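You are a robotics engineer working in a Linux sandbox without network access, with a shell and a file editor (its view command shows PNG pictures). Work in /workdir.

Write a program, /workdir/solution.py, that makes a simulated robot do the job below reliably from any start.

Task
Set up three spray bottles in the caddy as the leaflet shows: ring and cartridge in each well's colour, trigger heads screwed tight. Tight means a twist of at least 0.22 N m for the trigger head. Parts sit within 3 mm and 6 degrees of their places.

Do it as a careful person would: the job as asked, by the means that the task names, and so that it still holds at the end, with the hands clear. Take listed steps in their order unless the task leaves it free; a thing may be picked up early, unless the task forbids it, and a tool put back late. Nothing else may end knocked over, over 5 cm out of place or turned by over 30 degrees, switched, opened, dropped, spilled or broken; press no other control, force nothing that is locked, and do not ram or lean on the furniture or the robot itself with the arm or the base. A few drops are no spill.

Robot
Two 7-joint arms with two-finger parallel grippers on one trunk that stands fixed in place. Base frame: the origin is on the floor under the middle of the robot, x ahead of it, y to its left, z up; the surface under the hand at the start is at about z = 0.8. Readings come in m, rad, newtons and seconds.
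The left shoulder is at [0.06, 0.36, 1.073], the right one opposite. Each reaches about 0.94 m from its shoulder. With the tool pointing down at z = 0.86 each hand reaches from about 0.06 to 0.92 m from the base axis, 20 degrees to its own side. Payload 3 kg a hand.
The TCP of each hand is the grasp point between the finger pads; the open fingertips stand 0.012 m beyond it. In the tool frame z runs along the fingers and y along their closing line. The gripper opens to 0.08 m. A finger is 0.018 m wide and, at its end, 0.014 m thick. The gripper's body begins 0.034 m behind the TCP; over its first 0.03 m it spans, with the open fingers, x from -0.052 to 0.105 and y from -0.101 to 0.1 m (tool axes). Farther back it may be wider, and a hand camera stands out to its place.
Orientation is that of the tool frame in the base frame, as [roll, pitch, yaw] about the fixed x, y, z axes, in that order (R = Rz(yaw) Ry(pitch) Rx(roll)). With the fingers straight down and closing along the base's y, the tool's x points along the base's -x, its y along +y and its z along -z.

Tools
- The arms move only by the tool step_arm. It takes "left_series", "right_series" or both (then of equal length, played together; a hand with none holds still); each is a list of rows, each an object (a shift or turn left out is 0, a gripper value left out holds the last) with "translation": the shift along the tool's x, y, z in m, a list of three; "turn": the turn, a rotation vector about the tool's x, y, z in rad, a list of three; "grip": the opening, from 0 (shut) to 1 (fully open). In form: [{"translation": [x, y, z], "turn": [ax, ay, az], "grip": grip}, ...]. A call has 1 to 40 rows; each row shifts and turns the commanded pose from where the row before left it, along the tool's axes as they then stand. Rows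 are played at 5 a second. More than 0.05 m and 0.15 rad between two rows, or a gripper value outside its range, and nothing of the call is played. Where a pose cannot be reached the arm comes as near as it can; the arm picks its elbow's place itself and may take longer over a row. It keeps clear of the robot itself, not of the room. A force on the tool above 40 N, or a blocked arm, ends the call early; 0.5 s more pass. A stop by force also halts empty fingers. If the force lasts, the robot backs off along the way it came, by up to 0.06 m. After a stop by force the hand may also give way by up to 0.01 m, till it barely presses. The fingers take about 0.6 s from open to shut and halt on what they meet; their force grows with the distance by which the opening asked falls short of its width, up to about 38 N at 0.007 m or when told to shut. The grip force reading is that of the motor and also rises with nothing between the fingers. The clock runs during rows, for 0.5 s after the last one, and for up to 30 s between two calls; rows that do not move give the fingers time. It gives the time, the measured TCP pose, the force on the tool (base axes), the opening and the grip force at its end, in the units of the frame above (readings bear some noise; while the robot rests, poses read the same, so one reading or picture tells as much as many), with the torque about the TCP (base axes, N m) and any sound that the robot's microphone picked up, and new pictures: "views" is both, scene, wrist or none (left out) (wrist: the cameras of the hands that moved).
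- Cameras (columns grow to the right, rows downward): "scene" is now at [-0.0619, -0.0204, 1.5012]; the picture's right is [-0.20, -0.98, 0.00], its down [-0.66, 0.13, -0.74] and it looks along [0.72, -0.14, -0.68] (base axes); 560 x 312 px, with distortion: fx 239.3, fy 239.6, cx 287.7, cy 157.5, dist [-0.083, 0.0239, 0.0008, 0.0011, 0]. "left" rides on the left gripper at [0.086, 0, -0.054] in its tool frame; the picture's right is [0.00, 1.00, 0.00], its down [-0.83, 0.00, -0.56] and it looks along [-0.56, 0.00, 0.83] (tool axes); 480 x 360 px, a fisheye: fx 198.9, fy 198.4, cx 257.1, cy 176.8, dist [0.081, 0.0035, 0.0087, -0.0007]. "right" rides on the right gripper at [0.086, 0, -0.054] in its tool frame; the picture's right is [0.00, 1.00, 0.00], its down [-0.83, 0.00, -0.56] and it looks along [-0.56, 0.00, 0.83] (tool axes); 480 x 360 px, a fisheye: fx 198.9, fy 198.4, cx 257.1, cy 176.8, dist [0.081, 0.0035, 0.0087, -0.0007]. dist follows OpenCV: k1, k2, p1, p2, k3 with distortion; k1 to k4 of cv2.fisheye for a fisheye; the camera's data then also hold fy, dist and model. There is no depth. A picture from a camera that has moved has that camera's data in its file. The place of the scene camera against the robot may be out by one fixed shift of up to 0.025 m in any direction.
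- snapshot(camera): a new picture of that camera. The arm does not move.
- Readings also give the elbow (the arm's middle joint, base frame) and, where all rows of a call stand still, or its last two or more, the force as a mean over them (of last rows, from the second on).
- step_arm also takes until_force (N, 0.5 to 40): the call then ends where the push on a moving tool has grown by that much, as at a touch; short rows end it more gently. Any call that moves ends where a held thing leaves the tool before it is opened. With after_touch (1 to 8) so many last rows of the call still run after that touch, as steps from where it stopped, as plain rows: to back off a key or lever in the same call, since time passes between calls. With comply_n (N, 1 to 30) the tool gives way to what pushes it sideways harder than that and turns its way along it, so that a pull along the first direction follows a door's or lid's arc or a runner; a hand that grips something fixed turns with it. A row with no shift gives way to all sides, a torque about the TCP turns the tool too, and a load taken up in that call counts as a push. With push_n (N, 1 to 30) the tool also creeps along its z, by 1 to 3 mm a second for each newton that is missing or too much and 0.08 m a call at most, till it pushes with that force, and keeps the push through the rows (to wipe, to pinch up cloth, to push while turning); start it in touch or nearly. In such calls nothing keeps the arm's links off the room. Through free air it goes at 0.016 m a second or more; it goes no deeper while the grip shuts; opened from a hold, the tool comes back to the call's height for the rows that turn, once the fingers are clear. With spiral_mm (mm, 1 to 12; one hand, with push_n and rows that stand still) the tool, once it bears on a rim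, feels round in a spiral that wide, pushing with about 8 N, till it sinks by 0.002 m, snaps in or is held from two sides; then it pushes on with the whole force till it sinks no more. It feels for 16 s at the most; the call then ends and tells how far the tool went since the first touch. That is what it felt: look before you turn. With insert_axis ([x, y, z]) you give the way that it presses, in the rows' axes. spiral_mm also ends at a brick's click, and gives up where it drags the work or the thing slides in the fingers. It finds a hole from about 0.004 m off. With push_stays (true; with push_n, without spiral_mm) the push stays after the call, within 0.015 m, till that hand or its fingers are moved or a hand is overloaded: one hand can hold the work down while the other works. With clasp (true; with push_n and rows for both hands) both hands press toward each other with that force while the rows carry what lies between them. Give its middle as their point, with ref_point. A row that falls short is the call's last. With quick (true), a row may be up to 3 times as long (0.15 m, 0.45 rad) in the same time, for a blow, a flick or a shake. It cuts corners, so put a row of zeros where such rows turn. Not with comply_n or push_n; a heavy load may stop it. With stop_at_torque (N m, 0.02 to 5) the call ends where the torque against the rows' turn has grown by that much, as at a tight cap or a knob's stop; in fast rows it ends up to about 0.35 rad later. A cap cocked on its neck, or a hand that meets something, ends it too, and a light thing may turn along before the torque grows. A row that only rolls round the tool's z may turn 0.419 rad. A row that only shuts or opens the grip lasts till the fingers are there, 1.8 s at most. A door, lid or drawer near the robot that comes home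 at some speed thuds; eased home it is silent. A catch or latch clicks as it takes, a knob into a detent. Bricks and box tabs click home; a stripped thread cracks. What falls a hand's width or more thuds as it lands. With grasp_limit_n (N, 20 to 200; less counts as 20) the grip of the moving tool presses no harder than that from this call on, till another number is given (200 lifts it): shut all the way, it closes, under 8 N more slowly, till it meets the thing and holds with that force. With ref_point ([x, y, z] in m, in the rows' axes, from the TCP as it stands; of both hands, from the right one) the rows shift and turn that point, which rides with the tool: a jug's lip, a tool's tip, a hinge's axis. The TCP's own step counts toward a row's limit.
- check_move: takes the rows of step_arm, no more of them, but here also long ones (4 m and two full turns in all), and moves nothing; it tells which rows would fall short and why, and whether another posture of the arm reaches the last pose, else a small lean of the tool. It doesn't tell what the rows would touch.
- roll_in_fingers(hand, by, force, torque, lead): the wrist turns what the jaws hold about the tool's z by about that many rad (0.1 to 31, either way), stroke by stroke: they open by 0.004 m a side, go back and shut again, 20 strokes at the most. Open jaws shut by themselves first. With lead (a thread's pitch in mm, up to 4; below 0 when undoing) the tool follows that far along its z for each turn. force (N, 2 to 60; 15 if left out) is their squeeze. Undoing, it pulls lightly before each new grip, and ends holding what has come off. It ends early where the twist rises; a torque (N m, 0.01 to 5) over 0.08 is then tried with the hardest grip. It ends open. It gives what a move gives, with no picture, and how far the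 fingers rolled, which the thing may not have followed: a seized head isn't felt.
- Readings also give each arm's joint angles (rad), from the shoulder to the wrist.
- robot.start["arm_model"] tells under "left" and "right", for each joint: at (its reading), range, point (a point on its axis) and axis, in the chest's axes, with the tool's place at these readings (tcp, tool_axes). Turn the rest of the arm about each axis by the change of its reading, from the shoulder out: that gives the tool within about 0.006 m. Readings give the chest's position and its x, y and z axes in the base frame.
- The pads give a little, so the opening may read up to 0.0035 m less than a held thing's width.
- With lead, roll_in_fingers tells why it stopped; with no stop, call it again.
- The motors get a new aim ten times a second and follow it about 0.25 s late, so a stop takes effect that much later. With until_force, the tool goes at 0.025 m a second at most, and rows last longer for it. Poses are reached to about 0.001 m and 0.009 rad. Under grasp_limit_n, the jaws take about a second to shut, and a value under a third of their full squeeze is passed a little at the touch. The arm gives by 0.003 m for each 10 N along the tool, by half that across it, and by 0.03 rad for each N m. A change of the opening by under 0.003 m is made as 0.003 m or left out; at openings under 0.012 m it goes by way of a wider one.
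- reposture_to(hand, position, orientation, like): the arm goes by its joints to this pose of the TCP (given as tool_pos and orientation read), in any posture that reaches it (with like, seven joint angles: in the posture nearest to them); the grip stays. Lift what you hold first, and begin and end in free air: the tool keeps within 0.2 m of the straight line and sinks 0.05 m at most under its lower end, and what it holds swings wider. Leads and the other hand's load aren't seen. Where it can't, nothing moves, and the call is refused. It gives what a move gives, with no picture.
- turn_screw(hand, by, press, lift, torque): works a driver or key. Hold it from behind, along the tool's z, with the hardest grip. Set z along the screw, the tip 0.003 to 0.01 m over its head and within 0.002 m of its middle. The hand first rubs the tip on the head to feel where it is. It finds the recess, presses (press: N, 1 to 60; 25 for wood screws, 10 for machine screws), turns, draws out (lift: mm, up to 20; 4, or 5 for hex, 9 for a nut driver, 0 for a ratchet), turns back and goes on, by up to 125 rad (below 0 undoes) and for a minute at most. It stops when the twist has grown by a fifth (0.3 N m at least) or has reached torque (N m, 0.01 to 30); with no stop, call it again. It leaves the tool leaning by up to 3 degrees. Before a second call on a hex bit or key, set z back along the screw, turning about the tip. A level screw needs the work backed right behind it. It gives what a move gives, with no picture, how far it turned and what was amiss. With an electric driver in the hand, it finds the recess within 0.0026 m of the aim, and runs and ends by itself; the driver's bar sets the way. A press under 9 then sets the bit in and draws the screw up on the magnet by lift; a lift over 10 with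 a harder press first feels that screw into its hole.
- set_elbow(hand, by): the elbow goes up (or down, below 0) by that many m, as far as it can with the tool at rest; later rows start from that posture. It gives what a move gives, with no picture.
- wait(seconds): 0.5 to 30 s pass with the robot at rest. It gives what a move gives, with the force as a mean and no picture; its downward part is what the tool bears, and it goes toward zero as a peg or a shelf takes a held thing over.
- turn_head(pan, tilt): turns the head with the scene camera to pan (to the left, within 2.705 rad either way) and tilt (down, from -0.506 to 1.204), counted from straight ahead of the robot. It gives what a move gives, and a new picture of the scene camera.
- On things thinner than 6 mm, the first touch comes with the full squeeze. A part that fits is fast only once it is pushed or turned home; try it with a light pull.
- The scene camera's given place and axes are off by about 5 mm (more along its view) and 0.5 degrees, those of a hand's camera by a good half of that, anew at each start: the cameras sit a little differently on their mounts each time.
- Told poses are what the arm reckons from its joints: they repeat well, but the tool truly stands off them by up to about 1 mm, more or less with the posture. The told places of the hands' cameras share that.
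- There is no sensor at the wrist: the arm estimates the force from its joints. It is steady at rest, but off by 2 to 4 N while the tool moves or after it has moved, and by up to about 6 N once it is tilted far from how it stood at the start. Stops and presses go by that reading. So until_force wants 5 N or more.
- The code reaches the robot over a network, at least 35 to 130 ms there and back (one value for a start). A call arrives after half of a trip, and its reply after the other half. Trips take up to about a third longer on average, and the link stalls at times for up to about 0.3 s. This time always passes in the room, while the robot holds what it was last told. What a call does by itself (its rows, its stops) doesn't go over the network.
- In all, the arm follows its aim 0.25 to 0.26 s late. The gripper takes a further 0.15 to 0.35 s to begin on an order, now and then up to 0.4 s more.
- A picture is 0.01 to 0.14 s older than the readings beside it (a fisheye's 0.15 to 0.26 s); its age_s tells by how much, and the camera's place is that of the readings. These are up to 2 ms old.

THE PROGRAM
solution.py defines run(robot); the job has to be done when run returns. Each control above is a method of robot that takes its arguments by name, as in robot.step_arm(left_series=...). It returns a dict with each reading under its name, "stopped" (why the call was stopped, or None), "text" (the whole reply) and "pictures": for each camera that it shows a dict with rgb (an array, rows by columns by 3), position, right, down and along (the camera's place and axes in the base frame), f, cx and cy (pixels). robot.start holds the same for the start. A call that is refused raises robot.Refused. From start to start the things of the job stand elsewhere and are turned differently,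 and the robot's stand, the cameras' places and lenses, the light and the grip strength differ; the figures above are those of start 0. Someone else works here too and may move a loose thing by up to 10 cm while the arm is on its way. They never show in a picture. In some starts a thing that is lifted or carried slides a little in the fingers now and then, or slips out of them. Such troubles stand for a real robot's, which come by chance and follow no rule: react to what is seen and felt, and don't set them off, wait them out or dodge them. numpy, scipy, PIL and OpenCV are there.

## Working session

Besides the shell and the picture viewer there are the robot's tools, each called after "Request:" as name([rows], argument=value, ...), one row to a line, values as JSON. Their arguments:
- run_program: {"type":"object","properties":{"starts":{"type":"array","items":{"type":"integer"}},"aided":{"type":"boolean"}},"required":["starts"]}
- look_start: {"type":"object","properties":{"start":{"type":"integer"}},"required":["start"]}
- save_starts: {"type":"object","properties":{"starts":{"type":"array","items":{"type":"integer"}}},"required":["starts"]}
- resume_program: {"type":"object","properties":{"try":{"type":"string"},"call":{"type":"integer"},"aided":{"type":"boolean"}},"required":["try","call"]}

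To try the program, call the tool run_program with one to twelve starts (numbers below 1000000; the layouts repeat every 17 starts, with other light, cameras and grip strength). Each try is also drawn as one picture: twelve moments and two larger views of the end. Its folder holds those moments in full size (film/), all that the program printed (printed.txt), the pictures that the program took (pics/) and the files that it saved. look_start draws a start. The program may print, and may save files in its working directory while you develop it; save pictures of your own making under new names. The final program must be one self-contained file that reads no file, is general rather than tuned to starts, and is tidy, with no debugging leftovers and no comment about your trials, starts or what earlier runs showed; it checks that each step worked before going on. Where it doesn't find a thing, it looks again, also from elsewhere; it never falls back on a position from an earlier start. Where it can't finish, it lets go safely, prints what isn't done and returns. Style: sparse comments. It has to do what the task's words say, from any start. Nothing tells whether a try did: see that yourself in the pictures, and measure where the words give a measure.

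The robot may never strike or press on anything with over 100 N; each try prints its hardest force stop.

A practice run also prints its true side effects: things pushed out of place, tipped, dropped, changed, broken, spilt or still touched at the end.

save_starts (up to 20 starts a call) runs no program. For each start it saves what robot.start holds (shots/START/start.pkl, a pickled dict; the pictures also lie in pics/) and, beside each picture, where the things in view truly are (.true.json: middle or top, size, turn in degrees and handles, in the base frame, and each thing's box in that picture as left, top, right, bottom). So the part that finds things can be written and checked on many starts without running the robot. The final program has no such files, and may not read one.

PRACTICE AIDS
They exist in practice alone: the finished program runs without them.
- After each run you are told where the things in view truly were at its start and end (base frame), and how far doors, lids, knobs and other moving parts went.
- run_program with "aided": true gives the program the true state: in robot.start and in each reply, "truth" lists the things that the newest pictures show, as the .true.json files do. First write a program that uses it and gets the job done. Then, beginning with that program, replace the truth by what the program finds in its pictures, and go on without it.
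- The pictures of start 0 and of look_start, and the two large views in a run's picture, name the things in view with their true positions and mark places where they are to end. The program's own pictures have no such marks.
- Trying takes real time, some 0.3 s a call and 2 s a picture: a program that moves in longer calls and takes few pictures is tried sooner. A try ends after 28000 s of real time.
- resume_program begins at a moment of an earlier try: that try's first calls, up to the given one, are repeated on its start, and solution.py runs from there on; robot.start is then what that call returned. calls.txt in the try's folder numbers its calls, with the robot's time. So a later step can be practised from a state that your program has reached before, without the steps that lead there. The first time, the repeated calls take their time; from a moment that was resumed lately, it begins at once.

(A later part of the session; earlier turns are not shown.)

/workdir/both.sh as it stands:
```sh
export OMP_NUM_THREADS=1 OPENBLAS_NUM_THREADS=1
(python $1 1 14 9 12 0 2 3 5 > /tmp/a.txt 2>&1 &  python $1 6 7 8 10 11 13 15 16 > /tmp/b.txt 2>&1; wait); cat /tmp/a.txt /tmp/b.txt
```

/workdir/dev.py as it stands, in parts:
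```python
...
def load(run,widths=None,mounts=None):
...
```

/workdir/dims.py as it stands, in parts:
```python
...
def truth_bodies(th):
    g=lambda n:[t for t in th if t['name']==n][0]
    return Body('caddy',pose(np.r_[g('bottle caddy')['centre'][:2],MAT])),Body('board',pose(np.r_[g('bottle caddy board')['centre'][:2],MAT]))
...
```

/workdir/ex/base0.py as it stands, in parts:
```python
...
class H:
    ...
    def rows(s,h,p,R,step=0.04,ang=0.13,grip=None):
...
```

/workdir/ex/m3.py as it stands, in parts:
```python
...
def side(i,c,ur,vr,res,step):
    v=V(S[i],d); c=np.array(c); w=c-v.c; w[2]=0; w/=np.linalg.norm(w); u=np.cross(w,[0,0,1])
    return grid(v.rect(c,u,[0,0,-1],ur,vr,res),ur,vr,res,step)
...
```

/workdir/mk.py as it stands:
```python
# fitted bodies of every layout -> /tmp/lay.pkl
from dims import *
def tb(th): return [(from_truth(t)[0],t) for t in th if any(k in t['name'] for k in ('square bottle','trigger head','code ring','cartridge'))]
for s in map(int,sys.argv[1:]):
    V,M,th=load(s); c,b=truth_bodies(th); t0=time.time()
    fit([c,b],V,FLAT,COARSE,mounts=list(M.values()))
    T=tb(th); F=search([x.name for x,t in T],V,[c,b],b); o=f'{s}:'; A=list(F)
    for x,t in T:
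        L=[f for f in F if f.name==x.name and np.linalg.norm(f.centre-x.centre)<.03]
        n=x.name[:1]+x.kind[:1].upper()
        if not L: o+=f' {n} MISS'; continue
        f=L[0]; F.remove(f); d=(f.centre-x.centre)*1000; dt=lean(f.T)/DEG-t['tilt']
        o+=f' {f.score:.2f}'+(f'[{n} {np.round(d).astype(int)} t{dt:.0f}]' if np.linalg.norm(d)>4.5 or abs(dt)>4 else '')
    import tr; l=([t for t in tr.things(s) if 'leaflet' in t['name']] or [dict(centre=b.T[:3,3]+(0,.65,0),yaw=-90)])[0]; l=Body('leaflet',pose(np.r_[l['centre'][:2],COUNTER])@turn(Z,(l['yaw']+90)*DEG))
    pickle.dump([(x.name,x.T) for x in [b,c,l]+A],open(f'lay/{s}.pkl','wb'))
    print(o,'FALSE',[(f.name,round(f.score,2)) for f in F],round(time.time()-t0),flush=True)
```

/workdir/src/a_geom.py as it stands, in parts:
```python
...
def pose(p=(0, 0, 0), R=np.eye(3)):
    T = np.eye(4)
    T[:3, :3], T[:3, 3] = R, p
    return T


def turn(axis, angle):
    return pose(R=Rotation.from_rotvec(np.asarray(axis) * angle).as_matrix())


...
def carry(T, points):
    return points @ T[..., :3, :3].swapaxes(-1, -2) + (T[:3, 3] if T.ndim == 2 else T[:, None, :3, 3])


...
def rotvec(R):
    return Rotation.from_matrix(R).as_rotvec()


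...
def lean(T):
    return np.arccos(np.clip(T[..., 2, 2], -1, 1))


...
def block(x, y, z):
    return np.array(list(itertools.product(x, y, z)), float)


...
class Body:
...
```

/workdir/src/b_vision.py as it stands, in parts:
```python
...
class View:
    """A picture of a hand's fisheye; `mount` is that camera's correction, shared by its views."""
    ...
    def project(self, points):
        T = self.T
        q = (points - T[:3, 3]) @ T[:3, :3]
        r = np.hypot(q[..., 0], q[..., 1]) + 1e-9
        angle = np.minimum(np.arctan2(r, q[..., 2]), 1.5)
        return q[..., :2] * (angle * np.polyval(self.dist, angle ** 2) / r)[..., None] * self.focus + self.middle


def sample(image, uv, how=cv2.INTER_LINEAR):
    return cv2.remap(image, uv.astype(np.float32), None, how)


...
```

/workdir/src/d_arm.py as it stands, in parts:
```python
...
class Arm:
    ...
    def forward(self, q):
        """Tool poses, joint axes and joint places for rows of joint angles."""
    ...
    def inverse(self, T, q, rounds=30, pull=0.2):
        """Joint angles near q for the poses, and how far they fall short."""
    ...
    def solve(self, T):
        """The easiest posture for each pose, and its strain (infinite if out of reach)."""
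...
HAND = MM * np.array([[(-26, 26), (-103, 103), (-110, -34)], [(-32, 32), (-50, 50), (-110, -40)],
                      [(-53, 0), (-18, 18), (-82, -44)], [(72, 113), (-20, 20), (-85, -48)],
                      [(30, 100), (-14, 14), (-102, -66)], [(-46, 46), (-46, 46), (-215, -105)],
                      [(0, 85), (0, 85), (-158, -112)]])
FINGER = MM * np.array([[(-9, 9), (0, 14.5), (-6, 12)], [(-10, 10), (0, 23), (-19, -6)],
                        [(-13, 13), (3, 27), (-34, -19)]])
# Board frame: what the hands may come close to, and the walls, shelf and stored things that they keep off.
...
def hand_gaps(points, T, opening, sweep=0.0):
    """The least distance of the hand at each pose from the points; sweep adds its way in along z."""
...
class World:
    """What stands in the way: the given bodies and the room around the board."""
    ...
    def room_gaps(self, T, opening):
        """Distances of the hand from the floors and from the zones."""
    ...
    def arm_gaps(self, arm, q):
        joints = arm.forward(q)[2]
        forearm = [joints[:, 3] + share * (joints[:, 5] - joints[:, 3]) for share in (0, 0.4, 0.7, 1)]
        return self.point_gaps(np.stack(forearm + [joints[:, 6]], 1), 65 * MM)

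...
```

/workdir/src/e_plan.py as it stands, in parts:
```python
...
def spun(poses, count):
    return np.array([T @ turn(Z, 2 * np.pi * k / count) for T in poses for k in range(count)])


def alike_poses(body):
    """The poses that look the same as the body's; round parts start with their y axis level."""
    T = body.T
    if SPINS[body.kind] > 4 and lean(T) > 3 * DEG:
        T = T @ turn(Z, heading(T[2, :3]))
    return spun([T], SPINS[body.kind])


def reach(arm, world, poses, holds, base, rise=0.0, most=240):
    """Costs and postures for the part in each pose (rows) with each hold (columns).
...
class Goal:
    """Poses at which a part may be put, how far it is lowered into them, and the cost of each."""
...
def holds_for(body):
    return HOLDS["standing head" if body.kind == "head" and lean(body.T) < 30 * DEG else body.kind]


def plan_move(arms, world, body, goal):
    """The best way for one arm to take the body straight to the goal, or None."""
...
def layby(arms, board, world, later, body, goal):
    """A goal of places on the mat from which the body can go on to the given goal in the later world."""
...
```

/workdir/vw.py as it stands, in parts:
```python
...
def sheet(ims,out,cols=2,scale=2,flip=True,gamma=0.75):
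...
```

```bash
cd /workdir; cat > src/f_rig.py <<'E'


# ---------------------------------------------------------------- the robot

class Trouble(Exception):
    """A step did not go as planned."""


def rows_between(begin, end, step=40 * MM, angle=0.12):
    shift, spin = end[:3, 3] - begin[:3, 3], rotvec(begin[:3, :3].T @ end[:3, :3])
    n = int(max(np.linalg.norm(shift) / step, np.linalg.norm(spin) / angle)) + 1
    axes = [begin[:3, :3] @ Rotation.from_rotvec(spin * k / n).as_matrix() for k in range(n)]
    return [{"translation": (shift @ R / n).tolist(), "turn": (spin / n).tolist()} for R in axes]


def apart(a, b):
    """Distance and angle between two poses."""
    return np.linalg.norm(a[:3, 3] - b[:3, 3]), np.linalg.norm(rotvec(a[:3, :3].T @ b[:3, :3]))


def within(a, b, distance, angle):
    return bool(np.all(np.array(apart(a, b)) < (distance, angle)))


class Rig:
    """The robot's controls and its latest readings."""
    SPAN = 80 * MM

    def __init__(self, robot):
        self.robot, self.now = robot, robot.start
        self.arms = [Arm(side, robot.start) for side in ("right", "left")]

    def read(self, arm, name):
        return np.array(self.now[f"{arm.side}_{name}"])

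    def tool(self, arm):
        return pose(self.read(arm, "tool_pos"), Rotation.from_euler("xyz", self.read(arm, "orientation")).as_matrix())

    def joints(self, arm):
        return self.read(arm, "joint angles")

    def width(self, arm):
        return float(self.read(arm, "gripper_width"))

    def play(self, arm, rows, **options):
        """Plays the rows; tells why they were stopped, if they were."""
        for first in range(0, len(rows), 40):
            self.now = self.robot.step_arm(**{arm.side + "_series": rows[first:first + 40]}, **options)
            if self.now["stopped"]:
                return self.now["stopped"]
        return None

    def slide(self, arm, T, step=40 * MM, **options):
        return self.play(arm, rows_between(self.tool(arm), T, step), **options)

    def grip(self, arm, opening):
        if abs(self.width(arm) - opening) > 2 * MM:
            self.play(arm, [{"grip": float(opening / self.SPAN)}])

    def swing(self, arm, q, T=None, longest=1.8):
        """Goes straight through joint space to the posture, whose exact pose may be given."""
        begin = self.joints(arm)
        if abs(q - begin).max() < longest:
            goal = arm.forward(q[None])[0][0] if T is None else T
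            try:
                self.now = self.robot.reposture_to(
                    hand=arm.side, position=goal[:3, 3].tolist(), like=q.tolist(),
                    orientation=Rotation.from_matrix(goal[:3, :3]).as_euler("xyz").tolist())
            except self.robot.Refused as refusal:
                if abs(q - begin).max() < 0.3:
                    raise Trouble(f"the {arm.side} arm cannot move there ({refusal})") from None
            else:
                if self.now["stopped"]:
                    raise Trouble(f"the {arm.side} arm was stopped ({self.now['stopped']})")
                return
        self.swing(arm, (begin + q) / 2)
        self.swing(arm, q, T)

    def look(self, arm):
        self.now = self.robot.wait(seconds=0.5)
        picture = self.robot.snapshot(camera=arm.side)["pictures"][arm.side]
        return View(picture, self.tool(arm), self.width(arm), arm.mount)
E
cat > src/g_scene.py <<'E'


# ---------------------------------------------------------------- what is where

NAMES = ["bottle"] * 3 + ["head"] * 3 + [f"{colour} {kind}" for kind in ("ring", "cartridge") for colour in COLOURS]
SEAT = {"bottle": 4 * MM, "ring": 86.4 * MM, "cartridge": 70.2 * MM, "head": 9 * MM}
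THREAD_TRAVEL, THREAD_TURN = 5 * MM, 616 * DEG
RISE = {"bottle": 62 * MM, "ring": 62 * MM, "cartridge": 70 * MM, "head": 128 * MM}
CARTRIDGE_DROP = 14 * MM


class Well:
    """A well of the caddy, its colour, and the parts that sit in it."""

    def __init__(self, caddy, place, colour):
        self.caddy, self.place, self.colour, self.parts = caddy, place, colour, {}

    def seat(self, kind):
        T = self.caddy.T @ pose(self.place * (MM, MM, 0) + SEAT["bottle"] * Z)
        if "bottle" in self.parts:
            T[:3, 3] = self.parts["bottle"].T[:3, 3]
        return T if kind == "bottle" else T @ pose(SEAT[kind] * Z) @ turn(Z, np.pi * (kind == "head"))

    def name(self, kind):
        return f"{self.colour} {kind}" if kind in ("ring", "cartridge") else kind

    def needs(self, kind):
        return len(self.parts) == PARTS.index(kind)

    def goal(self, kind):
        T = self.seat(kind)
        if kind == "head":
            T = T @ pose(THREAD_TRAVEL * Z) @ turn(Z, THREAD_TURN)
        if kind == "cartridge":
            T = T @ pose(CARTRIDGE_DROP * Z)
        return Goal(spun([T], SPINS[kind]), RISE[kind])


class Scene:
    def __init__(self, board, caddy):
        self.board, self.caddy = board, caddy
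        self.fixed, self.loose, self.wells = [caddy], [], []
        self.zones = []

    def seated(self):
        return [part for well in self.wells for part in well.parts.values()]

    def bodies(self, *but):
        return [body for body in self.fixed + self.seated() + self.loose if body not in but]

    def world(self, *but):
        return World(self.board, self.bodies(*but), self.zones)

    def later(self, body):
        """The world as it will be when it is the body's turn."""
        stage = PARTS.index(body.kind)
        if all(well.needs(body.kind) or body.kind in well.parts for well in self.wells):
            return self.world(body)
        filled = [Body(well.name(kind), well.seat(kind)) for well in self.wells for kind in PARTS[:stage]]
        waiting = [other for other in self.loose if other is not body and PARTS.index(other.kind) >= stage]
        return World(self.board, self.fixed + filled + waiting, self.zones)

    def post_goal(self, arms, world, head):
        """The posts in which a head can be stood and then taken from above."""
        poses = spun([self.board.T @ pose(post * (MM, MM, 0) + 4 * MM * Z) for post in POSTS], 24)
        holds = HOLDS["standing head"]
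        cost = np.min([reach(arm, world, poses, holds, holds.cost, RISE["head"])[0].min(1) for arm in arms], 0)
        return Goal(poses, RISE["head"], cost)

    def goal_for(self, arms, world, body):
        """Where the body has to go next."""
        if body.kind == "head" and lean(body.T) > 30 * DEG:
            return self.post_goal(arms, world, body)
        goals = [well.goal(body.kind) for well in self.wells
                 if well.name(body.kind) == body.name and body.kind not in well.parts]
        return Goal(np.vstack([goal.poses for goal in goals]), goals[0].rise)
E
cat > t9.py <<'E'
from dims import *
def desc(plan,sc):
    T=plan.pick@plan.hold; P=plan.place@plan.hold
    return f'{plan.arm.side[0]} c{plan.cost:.0f} t{180-lean(T)/DEG:.0f}/{180-lean(P)/DEG:.0f}'
for s in map(int,sys.argv[1:]):
    st=pickle.load(open(f'shots/{s}/start.pkl','rb')); arms=[Arm(k,st) for k in ('right','left')]
    A=[Body(*x) for x in pickle.load(open(f'lay/{s}.pkl','rb'))]
    sc=Scene(A[0],A[1]); sc.fixed.append(A[2]); sc.loose=A[3:]; sc.wells=[Well(A[1],p,c) for p,c in zip(WELLS,('red','blue','green'))]
    t0=time.time(); o=f'== {s}:'
    rel=lambda b:f'{b.name[0]}{b.kind[0].upper()}({(b.centre-A[0].T[:3,3])[0]*1000:.0f},{(b.centre-A[0].T[:3,3])[1]*1000:.0f})'
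    def aside(b):
        global o
        later=sc.later(b); w=sc.world(b); g=layby(arms,sc.board,w,later,b,sc.goal_for(arms,later,b))
        p=g and plan_move(arms,w,b,g)
        o+=f' ASIDE {rel(b)} '+(desc(p,sc) if p else 'NONE')
        if p: b.T=p.place; o+='->'+rel(b)
        o+=';'
        return p
    for b in sc.loose:
        if b.kind!='bottle':
            w=sc.later(b); p=plan_move(arms,w,b,sc.goal_for(arms,w,b))
            if p is None or p.cost>25: o+=f' [{p.cost if p else -1:.0f}]'; aside(b)
    o+='\n   '
    for kind in PARTS:
        for k in range(9):
            B=[b for b in sc.loose if b.kind==kind]
            if not B: break
            up=[b for b in B if kind=='head' and lean(b.T)<.5]; B=up or B
            P=[]
            for b in B:
                w=sc.world(b); p=plan_move(arms,w,b,sc.goal_for(arms,w,b))
                if p: P.append((p,b))
            if not P:
                if not any(aside(b) for b in B): o+=' STUCK'; break
                continue
            p,b=min(P,key=lambda x:x[0].cost); 
            if p.cost>9 or kind=='head' and not up: o+=f' {rel(b)} {desc(p,sc)};'
            b.T=p.place
            if kind!='head' or up:
                well=min(sc.wells,key=lambda w:np.linalg.norm(w.seat(kind)[:2,3]-p.place[:2,3])); b.T=well.seat(kind); well.parts[kind]=b; sc.loose.remove(b)
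    print(o,round(time.time()-t0),flush=True)
E
timeout 570 sh both.sh t9.py
```

```text
(no output)
```

```bash
pkill -f t9.py; cat /tmp/a.txt /tmp/b.txt
```

```text
== 1: [-1] ASIDE hH(93,-33) NONE; [-1] ASIDE hH(-153,-109) r c66 t3/4->hH(-75,-261); [-1] ASIDE rC(145,-154) NONE; [-1] ASIDE hH(36,262) l c66 t3/4->hH(-16,205);
    ASIDE rC(145,-154) NONE; STUCK ASIDE hH(93,-33) NONE; ASIDE hH(-75,-261) r c66 t4/4->hH(6,-265); ASIDE hH(93,-33) NONE; ASIDE hH(6,-265) r c66 t4/4->hH(6,-265); ASIDE hH(93,-33) NONE; ASIDE hH(6,-265) r c66 t4/4->hH(6,-265); ASIDE hH(93,-33) NONE; ASIDE hH(6,-265) r c66 t4/4->hH(6,-265); ASIDE hH(93,-33) NONE; ASIDE hH(6,-265) r c66 t4/4->hH(6,-265); ASIDE hH(93,-33) NONE; ASIDE hH(6,-265) r c66 t4/4->hH(6,-265); ASIDE hH(93,-33) NONE; ASIDE hH(6,-265) r c66 t4/4->hH(6,-265); ASIDE hH(93,-33) NONE; ASIDE hH(6,-265) r c66 t4/4->hH(6,-265); ASIDE hH(93,-33) NONE; ASIDE hH(6,-265) r c66 t4/4->hH(6,-265); 292
== 14: [-1] ASIDE hH(39,66) r c76 t14/14->hH(-100,-256); [-1] ASIDE hH(42,260) r c66 t3/4->hH(40,-256); [-1] ASIDE hH(154,-96) NONE;
    ASIDE bB(-118,449) l c13 t3/0->bB(85,301); ASIDE hH(-100,-256) r c66 t4/4->hH(-115,-325); ASIDE hH(-115,-325) r c66 t4/4->hH(-115,-325); ASIDE hH(-115,-325) r c66 t4/4->hH(-115,-325); ASIDE hH(-115,-325) r c66 t4/4->hH(-115,-325); ASIDE hH(-115,-325) r c66 t4/4->hH(-115,-325); ASIDE hH(-115,-325) r c66 t4/4->hH(-115,-325); ASIDE hH(-115,-325) r c66 t4/4->hH(-115,-325); ASIDE hH(-115,-325) r c66 t4/4->hH(-115,-325); ASIDE hH(-115,-325) r c66 t4/4->hH(-115,-325); 241
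== 6: [-1] ASIDE hH(38,77) NONE; [-1] ASIDE hH(-151,-64) r c67 t4/4->hH(6,-285); [-1] ASIDE bR(74,-27) NONE; [-1] ASIDE hH(162,-83) NONE;
    ASIDE bR(74,-27) NONE; STUCK ASIDE hH(38,77) NONE; ASIDE hH(6,-285) r c66 t4/4->hH(6,-265); ASIDE hH(38,77) NONE; ASIDE hH(6,-265) r c66 t4/4->hH(6,-265); ASIDE hH(38,77) NONE; ASIDE hH(6,-265) r c66 t4/4->hH(6,-265); ASIDE hH(38,77) NONE; ASIDE hH(6,-265) r c66 t4/4->hH(6,-265); ASIDE hH(38,77) NONE; ASIDE hH(6,-265) r c66 t4/4->hH(6,-265); ASIDE hH(38,77) NONE; ASIDE hH(6,-265) r c66 t4/4->hH(6,-265); ASIDE hH(38,77) NONE; ASIDE hH(6,-265) r c66 t4/4->hH(6,-265); ASIDE hH(38,77) NONE; ASIDE hH(6,-265) r c66 t4/4->hH(6,-265); ASIDE hH(38,77) NONE; ASIDE hH(6,-265) r c66 t4/4->hH(6,-265); 344
```

```bash
cd /workdir; cat > pl.py <<'E'
from dims import *
def scene(s):
    st=pickle.load(open(f'shots/{s}/start.pkl','rb')); arms=[Arm(k,st) for k in ('right','left')]
    A=[Body(*x) for x in pickle.load(open(f'lay/{s}.pkl','rb'))]
    sc=Scene(A[0],A[1]); sc.fixed.append(A[2]); sc.loose=A[3:]; sc.wells=[Well(A[1],p,c) for p,c in zip(WELLS,('red','blue','green'))]
    return arms,sc
def at(sc,x,y): return min(sc.loose,key=lambda b:np.linalg.norm((b.centre-sc.board.T[:3,3])[:2]*1000-(x,y)))
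def why(arms,w,poses,holds,n=6,rise=0):
    T=(poses[:,None]@holds.T[None]).reshape(-1,4,4); op=np.tile(holds.opening,len(poses)); k=T[:,2,2]<.2; T=T[k]; op=op[k]
    f,z=w.room_gaps(T,op); g=hand_gaps(w.points,T,op,HOVER); g0=hand_gaps(w.points,T,op)
    for i in np.argsort(-np.minimum(np.where(f>.001,1,f),np.minimum(z,g)))[:n]:
        o=''
        for a in arms:
            q,s=a.solve(T[i:i+1]); o+=f' {a.side[0]} {s[0]:.1f} arm {w.arm_gaps(a,q)[0]*1000:.0f} hov {a.inverse(T[i:i+1]@pose(-HOVER*Z),q,6)[1][0]*1000:.1f}'
        print(f'floor {f[i]*1000:.1f} zone {z[i]*1000:.0f} gap {g[i]*1000:.1f} ({g0[i]*1000:.1f}) z {np.round(T[i,:3,2],2)} x {np.round(T[i,:3,0],2)}',o)
E
python - <<'E'
from pl import *
import cProfile,pstats
arms,sc=scene(6)
for xy in ((74,-27),(38,77),(162,-83)):
    b=at(sc,*xy); w=sc.world(b); print(b.name); why(arms,w,alike_poses(b),holds_for(b),4)
b=at(sc,-151,-64); w=sc.later(b); t0=time.time(); g=sc.post_goal(arms,w,b); print(time.time()-t0,np.round(g.cost,1))
H=HOLDS['standing head']; why(arms,w,g.poses[:24],H,3)
pk=reach(arms[0],w,alike_poses(b),HOLDS['head'],HOLDS['head'].cost)[0].min(0); print(np.round(pk[np.isfinite(pk)],1))
import copy; H=copy.copy(HOLDS['head']); k=np.isfinite(pk); H.T=H.T[k]; H.opening=H.opening[k]; why(arms,w,g.poses[:24],H,12)
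pr=cProfile.Profile(); pr.runcall(plan_move,arms,w,b,g); pstats.Stats(pr).sort_stats('tottime').print_stats(6)
E
```

```text
blue ring
floor 4.5 zone 54 gap 4.4 (4.4) z [ 0.26 -0.03 -0.97] x [ 0.96 -0.13  0.26]  r 0.8 arm -9 hov 0.0 l inf arm -45 hov 0.0
floor 2.0 zone 53 gap 4.2 (4.2) z [ 0.26 -0.03 -0.97] x [ 0.96 -0.13  0.26]  r 0.8 arm -9 hov 0.0 l inf arm -48 hov 0.0
floor 2.0 zone 55 gap 0.3 (0.3) z [ 0.24 -0.1  -0.97] x [ 0.89 -0.37  0.26]  r 0.7 arm -12 hov 0.0 l inf arm -9 hov 0.0
floor 4.5 zone 55 gap -0.3 (-0.3) z [ 0.24 -0.1  -0.97] x [ 0.89 -0.37  0.26]  r 0.7 arm -12 hov 0.0 l inf arm -10 hov 0.0
head
floor 5.7 zone 63 gap 0.3 (0.3) z [ 0.09  0.21 -0.97] x [-0.34 -0.91 -0.23]  r 0.4 arm -1 hov 0.0 l inf arm -1 hov 2.8
floor 7.0 zone 60 gap 0.2 (0.2) z [ 0.03  0.05 -1.  ] x [-0.35 -0.94 -0.06]  r 0.3 arm -15 hov 0.0 l 4.1 arm -14 hov 0.0
floor 5.7 zone 63 gap -12.3 (-12.3) z [ 0.09  0.21 -0.97] x [0.34 0.91 0.23]  r 2.6 arm -1 hov 0.0 l 1.1 arm -1 hov 0.0
floor 7.0 zone 60 gap -13.7 (-13.7) z [ 0.03  0.05 -1.  ] x [0.35 0.94 0.06]  r inf arm -14 hov 12.2 l 0.9 arm -15 hov 0.0
head
floor -10.9 zone 11 gap -17.2 (-17.2) z [ 0.31  0.4  -0.86] x [-0.56  0.81  0.17]  r 0.8 arm -41 hov 0.0 l inf arm -58 hov 931.8
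floor -10.9 zone -7 gap -17.8 (-17.2) z [ 0.31  0.4  -0.86] x [ 0.56 -0.81 -0.17]  r 1.1 arm -41 hov 0.0 l inf arm -43 hov 857.4
floor -6.7 zone -20 gap -21.4 (-21.4) z [-0.1   0.52 -0.85] x [-0.61  0.64  0.47]  r 0.6 arm -14 hov 0.0 l inf arm 23 hov 1009.0
floor -15.6 zone 6 gap -23.6 (-23.6) z [ 0.21  0.53 -0.82] x [-0.6   0.73  0.32]  r 0.7 arm -24 hov 0.0 l inf arm 30 hov 1082.4
0.5627622604370117 [0.6 1.2 6.1 6.1 6.1 1.4 0.6 0.5 0.4 0.3 0.2 0.2 0.1 0.1 0.1 0.1 0.1 0.1 0.1 0.2 0.2 0.3 0.4 0.5 0.6 0.7 1.7 6.1 6.1 4.2 1.1 0.6 0.5 0.4 0.3 0.3 0.2 0.2 0.1 0.1 0.1 0.1 0.1 0.2 0.2 0.3 0.4 0.5 0.6
 0.7 0.8 2.4 6.2 6.2 3.1 0.9 0.7 0.6 0.5 0.4 0.4 0.3 0.3 0.2 0.2 0.2 0.2 0.3 0.3 0.3 0.4 0.5]
floor 141.0 zone 98 gap 28.3 (28.3) z [-0. -0. -1.] x [-0.71 -0.71  0.  ]  r 0.1 arm 30 hov 0.0 l inf arm -113 hov 695.7
floor 141.0 zone 85 gap 28.3 (28.3) z [-0. -0. -1.] x [ 0.71  0.71 -0.  ]  r inf arm 30 hov 37.6 l inf arm 30 hov 810.1
floor 141.0 zone 85 gap 28.3 (28.3) z [-0. -0. -1.] x [ 0.71  0.71 -0.  ]  r inf arm 30 hov 37.6 l inf arm 30 hov 810.1
[7.5]Traceback (most recent call last):
  File "<stdin>", line 9, in <module>
  File "/workdir/pl.py", line 10, in why
    f,z=w.room_gaps(T,op); g=hand_gaps(w.points,T,op,HOVER); g0=hand_gaps(w.points,T,op)
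                             ~~~~~~~~~^^^^^^^^^^^^^^^^^^^^^
  File "/workdir/src/d_arm.py", line 95, in hand_gaps
    near = points[((points > places.min(0) - 0.26) & (points < places.max(0) + 0.26)).all(1)]
                             ~~~~~~~~~~^^^
    return umr_minimum(a, axis, None, out, keepdims, initial, where)
ValueError: zero-size array to reduction operation minimum which has no identity
```

```bash
cd /workdir; python - <<'E'
s=open('src/d_arm.py').read()
s=s.replace('''FINGER = MM * np.array([[(-9, 9), (0, 14.5), (-6, 12)], [(-10, 10), (0, 23), (-19, -6)],
                        [(-13, 13), (3, 27), (-34, -19)]])''','''FINGER = MM * np.array([[(-9, 9), (0, 14.5), (-7.5, 12)], [(-10, 10), (0, 20), (-14, -7.5)],
                        [(-12, 12), (3, 26), (-34, -14)]])''')
s=s.replace('''        joints = arm.forward(q)[2]
''','''        T, _, joints = arm.forward(q)
''').replace("forearm + [joints[:, 6]], 1), 65 * MM)","forearm + [T[:, :3, 3] - 0.21 * T[:, :3, 2]], 1), 62 * MM)")
open('src/d_arm.py','w').write(s)
E
cat >> pl.py <<'E'
def top(sc,T=None,opening=.045,k=1.0,box=(-210,260,-260,260)):
    im=np.full((int((box[1]-box[0])*k),int((box[3]-box[2])*k),3),235,np.uint8); B=sc.board.T[:3,3]
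    def poly(P,col,fill=True):
        P=(P-B)*1000; h=cv2.convexHull((np.c_[box[3]-P[:,1],box[1]-P[:,0]]*k*8).astype(np.int32))
        cv2.fillConvexPoly(im,h,col,cv2.LINE_AA,3) if fill else cv2.polylines(im,[h],True,col,1,cv2.LINE_AA,3)
    col=dict(red=(220,40,40),green=(30,160,60),blue=(40,80,230),white=(255,255,255),grey=(150,150,150),dark=(70,70,70),glass=(170,200,210))
    for b in [sc.board]+sc.bodies():
        for p in b.shape.pieces: poly(carry(b.T,p.corners),(190,190,170) if b.name=='caddy' else (0,0,0) if b.name=='board' and p.tone=='grey' else col[p.tone])
    if T is not None:
        for bx in HAND: poly(carry(T,block(*bx)),(255,140,0),False)
        for sg in (1,-1): poly(carry(T,(block(*FINGER[0])+Y*opening/2)*(1,sg,1)),(255,0,255),False)
    return im
E
python - <<'E'
from pl import *
ims=[]
for s in [0,1,2,3,5,6,7,8,9,11,12,13,14,15,16]:
    arms,sc=scene(s); im=top(sc,k=.75)
    for b in sc.loose:
        w=sc.world(b); H=holds_for(b); c=min(reach(a,w,alike_poses(b),H,H.cost)[0].min() for a in arms)
        P=(b.centre-sc.board.T[:3,3])*1000
        if c>8: cv2.putText(im,f'{c:.0f}',(int((260-P[1])*.75),int((260-P[0])*.75)),0,.6,(255,120,0),2); print(s,b.name,np.round(P),round(c),end='; ')
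    cv2.putText(im,str(s),(5,20),0,.7,(0,0,0),2); ims.append(im)
sheet(ims,'v/a.png',5,1,flip=False,gamma=1)
E
```

```text
Traceback (most recent call last):
  File "<stdin>", line 8, in <module>
OverflowError: cannot convert float infinity to integer
```

View /workdir/v/a.png

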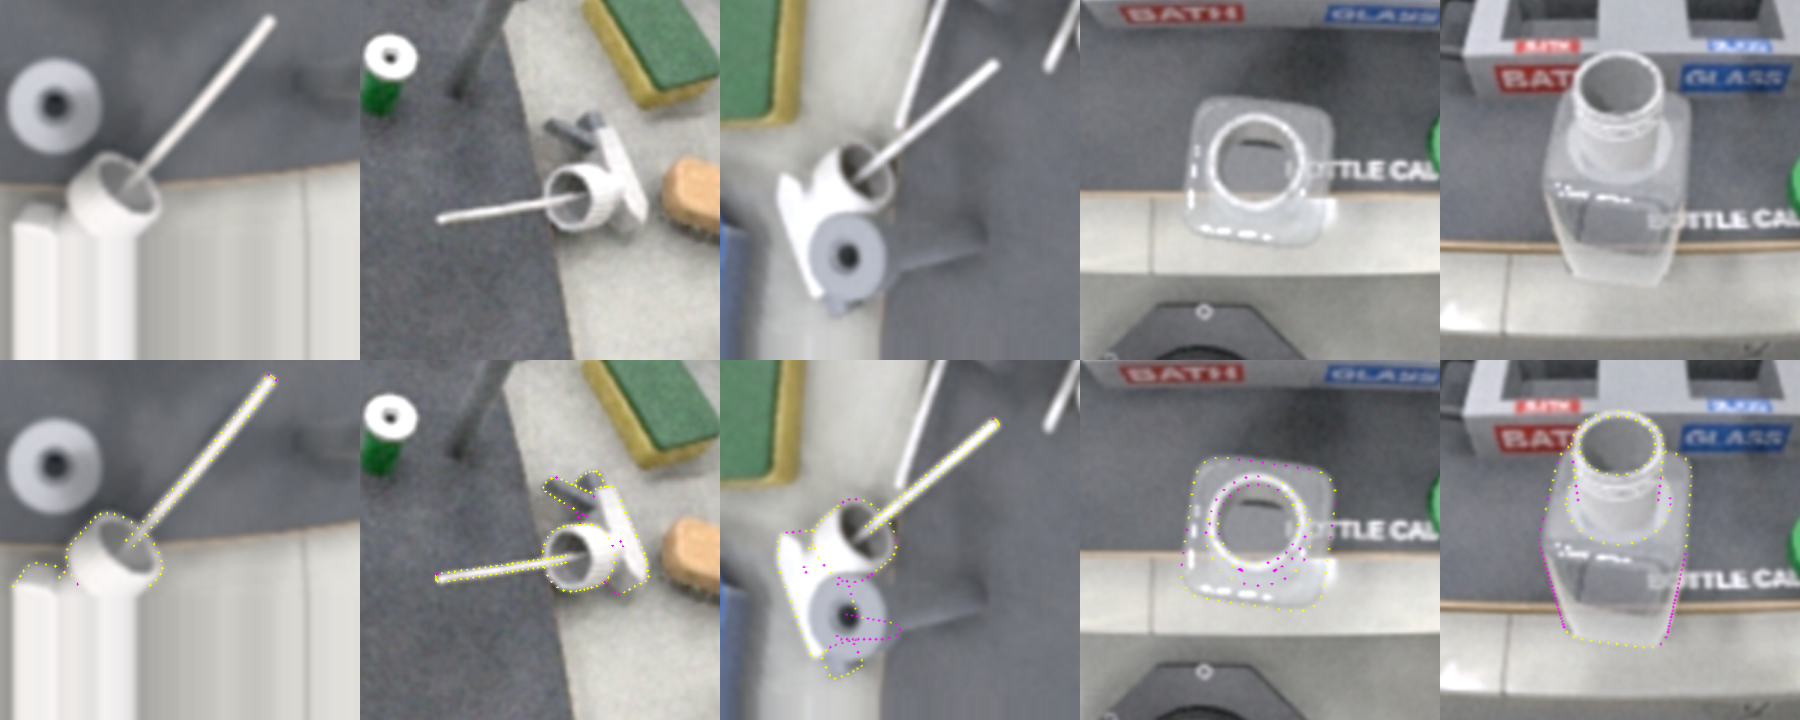

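```bash
cd /workdir; cat > t10.py <<'E'
from pl import *
ims=[]
for s in [0,1,2,3,5,6,7,8,9,11,12,13,14,15,16]:
    arms,sc=scene(s); im=top(sc,k=.75)
    for b in sc.loose:
        w=sc.world(b); H=holds_for(b); c=min(reach(a,w,alike_poses(b),H,H.cost)[0].min() for a in arms)
        P=(b.centre-sc.board.T[:3,3])*1000
        if c>8: cv2.putText(im,f'{c:.0f}',(int((260-P[1])*.75),int((260-P[0])*.75)),0,.6,(255,120,0),2); print(s,b.name,np.round(P[:2]),f'{c:.0f}',end='; ')
    cv2.putText(im,str(s),(5,20),0,.7,(0,0,0),2); ims.append(im)
sheet(ims,'v/a.png',5,1,flip=False,gamma=1)
E
python t10.py
```

```text
0 head [100. -56.] inf; 0 head [-139. -140.] inf; 0 head [153. 223.] inf; 1 head [ 93. -33.] inf; 1 red cartridge [ 145. -154.] inf; 2 head [153. -35.] inf; 3 head [100. 236.] 13; 3 blue ring [171. -15.] inf; 3 head [ 144. -191.] inf; 5 red ring [103. -60.] inf; 5 head [-137. -154.] inf; 6 head [38. 77.] inf; 6 head [162. -83.] inf; 7 head [ 83. -33.] inf; 7 head [ 161. -133.] inf; 8 head [-142.  158.] inf; 8 head [ 75. 155.] inf; 9 head [ 123. -190.] inf; 9 head [  51. -410.] inf; 9 blue cartridge [131. -86.] inf; 11 head [51. -6.] inf; 11 head [ 95. 300.] inf; 11 red ring [ 169. -143.] inf; 11 green cartridge [187. -56.] inf; 12 head [-142. -141.] inf; 12 red cartridge [121. -54.] inf; 12 head [150.  49.] inf; 13 head [99. 70.] inf; 14 head [154. -96.] inf; 15 head [ 149. -123.] inf; 15 head [146. -23.] inf; 16 head [ 63. -85.] inf; 
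```

View /workdir/v/a.png

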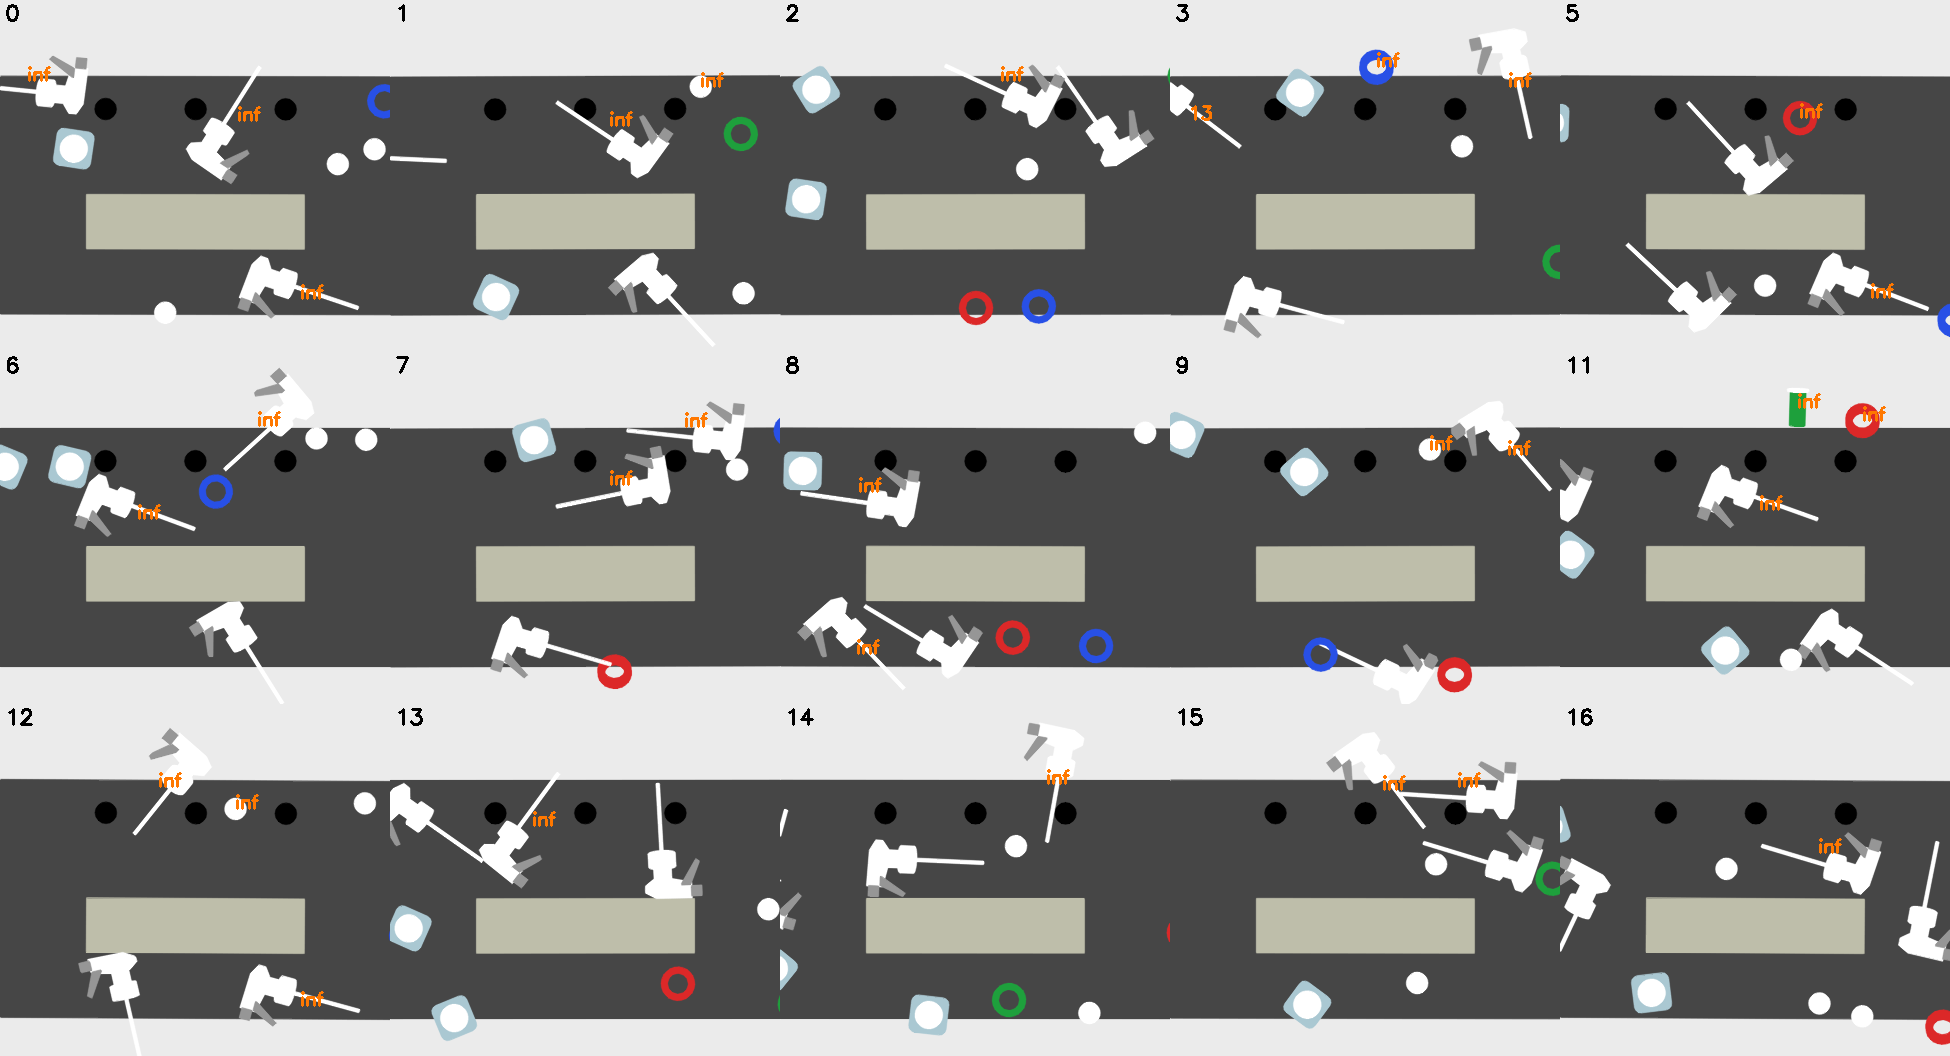

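```bash
cd /workdir
python - <<'E'
import pickle,glob,numpy as np,collections
D=collections.defaultdict(list)
for f in glob.glob('runs/01[89]_*/shots.pkl'):
    S=pickle.load(open(f,'rb')); th={(t['name'],tuple(t['centre'])):t for s in S for t in s['truth']}.values()
    b=[t for t in th if t['name']=='bottle caddy board'][0]['centre']
    for t in th:
        if any(k in t['name'] for k in ('square bottle','trigger head','code ring','cartridge','caddy')): continue
        D[t['name'],round(t['centre'][0]-b[0],2),round(t['centre'][1]-b[1],2)].append(t)
for k in sorted(D): t=D[k][0]; print(k,len(D[k]),t['size'],t.get('yaw'),t.get('foot_top_z'))
E
python - <<'E'
from dims import *
ims=[]
for s in (3,11):
  V,M,th=load(s); c,b=truth_bodies(th); fit([c,b],V,FLAT,COARSE,mounts=list(M.values())); B=b.T[:3,3]
  for z in (.80,.83,.86) if s==3 else (.80,):
    x,y=np.mgrid[.46:.14:-.001,.55:-.6:-.001]; P=np.dstack([x+B[0],y+B[1],z+0*x]); acc=0;W=1e-9
    for v in V:
        uv=v.project(P); w=sample(v.valid,uv)*np.linalg.norm(P-v.T[:3,3],axis=2)**-4; acc=acc+w[...,None]*sample(v.rgb,uv); W=W+w
    im=np.clip(acc/W[...,None]*200,0,255).astype(np.uint8).copy()
    for xx in (.2,.25,.3): cv2.line(im,(0,int((.46-xx)*1000)),(1150,int((.46-xx)*1000)),(255,0,0),1)
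    for yy in np.arange(-.5,.51,.1): cv2.putText(im,f'|{yy:.1f}',(int((.55-yy)*1000),310),0,.5,(255,255,0),1)
    ims.append(im)
sheet(ims,'v/a.png',1,1,flip=False,gamma=1)
E
```

```text
Traceback (most recent call last):
  File "<stdin>", line 9, in <module>
KeyError: 'size'
```

View /workdir/v/a.png

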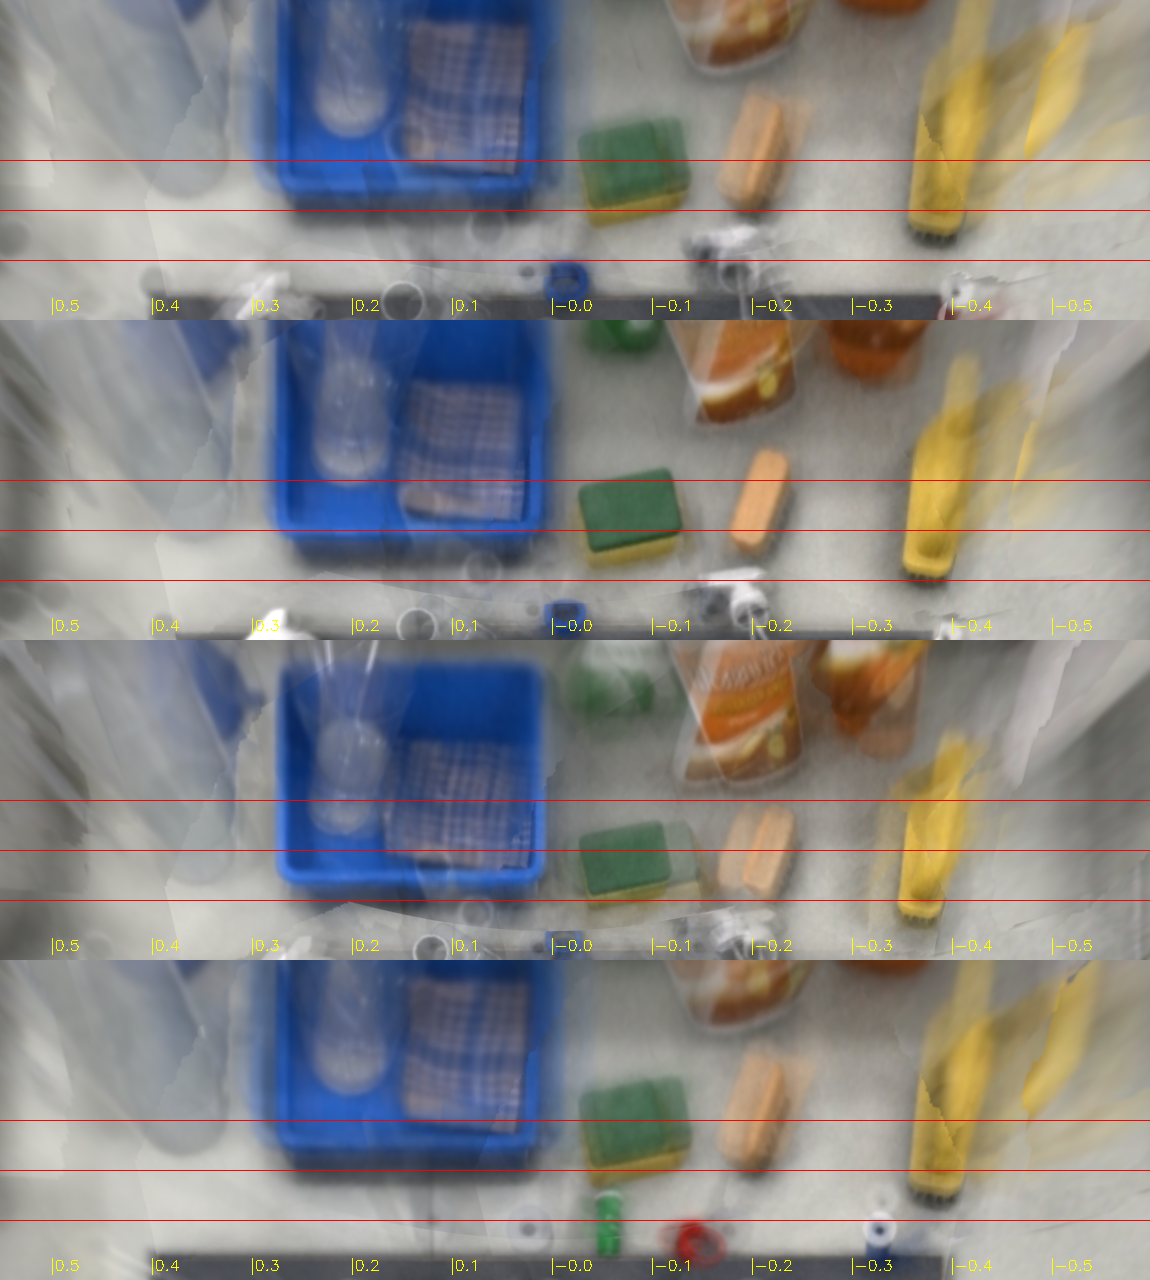

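```bash
cd /workdir; python - <<'E'
import pickle,glob,numpy as np,collections
D=collections.defaultdict(list)
for f in glob.glob('runs/01[89]_*/shots.pkl'):
    S=pickle.load(open(f,'rb')); th={(t['name'],tuple(t.get('centre',t.get('top',[0,0,0])))):t for s in S for t in s['truth']}.values()
    b=[t for t in th if t['name']=='bottle caddy board'][0]['centre']
    for t in th:
        if any(k in t['name'] for k in ('square bottle','trigger head','code ring','cartridge','caddy')): continue
        D[t['name'],round(t['centre'][0]-b[0],2),round(t['centre'][1]-b[1],2)].append(t)
for k in sorted(D): t=D[k][0]; print(k,len(D[k]),t['centre'][2],t.get('size'),t.get('yaw'),t.get('foot_top_z'))
E
cat > t11.py <<'E'
from dims import *
S=pickle.load(open('runs/004_start14/shots.pkl','rb')); print([k for k in S[27]]); print(open('ex/e3.py').read()[-900:])
E
python t11.py; grep -l hand ex/e[2-6].py
```

```text
('blue nozzle', 0.36, 0.25) 14 1.068 None None None
('blue trigger', 0.36, 0.25) 16 1.032 None None None
('blue-topped spray bottle', 0.35, 0.2) 1 0.911 [0.079, 0.079, 0.214] -97.0 [0.804, 1.018]
('nail brush', 0.28, -0.21) 16 0.817 [0.095, 0.036, 0.034] -20.0 [0.8, 0.834]
('scrubbing brush', 0.29, -0.39) 16 0.842 [0.163, 0.063, 0.084] -10.0 [0.8, 0.884]
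('sponge', 0.27, -0.08) 16 0.816 None None None
('spray head', 0.35, 0.2) 16 0.945 [0.085, 0.034, 0.263] -97.0 [0.814, 1.076]
['position', 'right', 'down', 'along', 'f', 'cx', 'cy', 'fy', 'dist', 'model', 'age_s', 'rgb', 'tool', 'tag', 'hand', 'truth', 'other']
,[-.0005,0,0],[-.001,0,0],[0,.0005,0],[0,.0005,0],[0,-.001,0],[0,0,.001],[0,0,-.001]): step(tr)
    step([0,0,0],1,[0.005,0,0]); step([0,0,0],1,[0,0.005,0]);step([0,0,0],1,[0,0,-0.005])
    step([0,0,0.01],2); step([0,0,0.04],4); step([0,0,0]); step([0,0,0.04],10); step([0,0,-0.09],3); step([0,0,0])
    print('real',time.time()-T0)
    for az in (0,45,90):
        rep(h,'right',[0.535,-0.18,1.1],rv([0,0,np.radians(az)])@rv([0,-np.radians(85),0])@DOWN)
    rep(h,'right',[0.3,-0.3,1.1],DOWN)
    for pan,tilt in ((-0.3,0.2),(-0.9,0.4)):
        r=robot.turn_head(pan=pan,tilt=tilt); h.shots.append(dict(r['pictures']['scene']))
    for y,az in ((-0.3,-45),(-0.1,-60),(-0.1,20),(-0.35,20)):
        R=rv([0,0,np.radians(az)])@rv([0,np.radians(15-56),0])@DOWN
        rep(h,'right',[0.5,y,1.2],R); h.last=robot.wait(seconds=0.5); h.snap('right','room')
    print('real',time.time()-T0)
    h.save()

ex/e2.py
ex/e3.py
```

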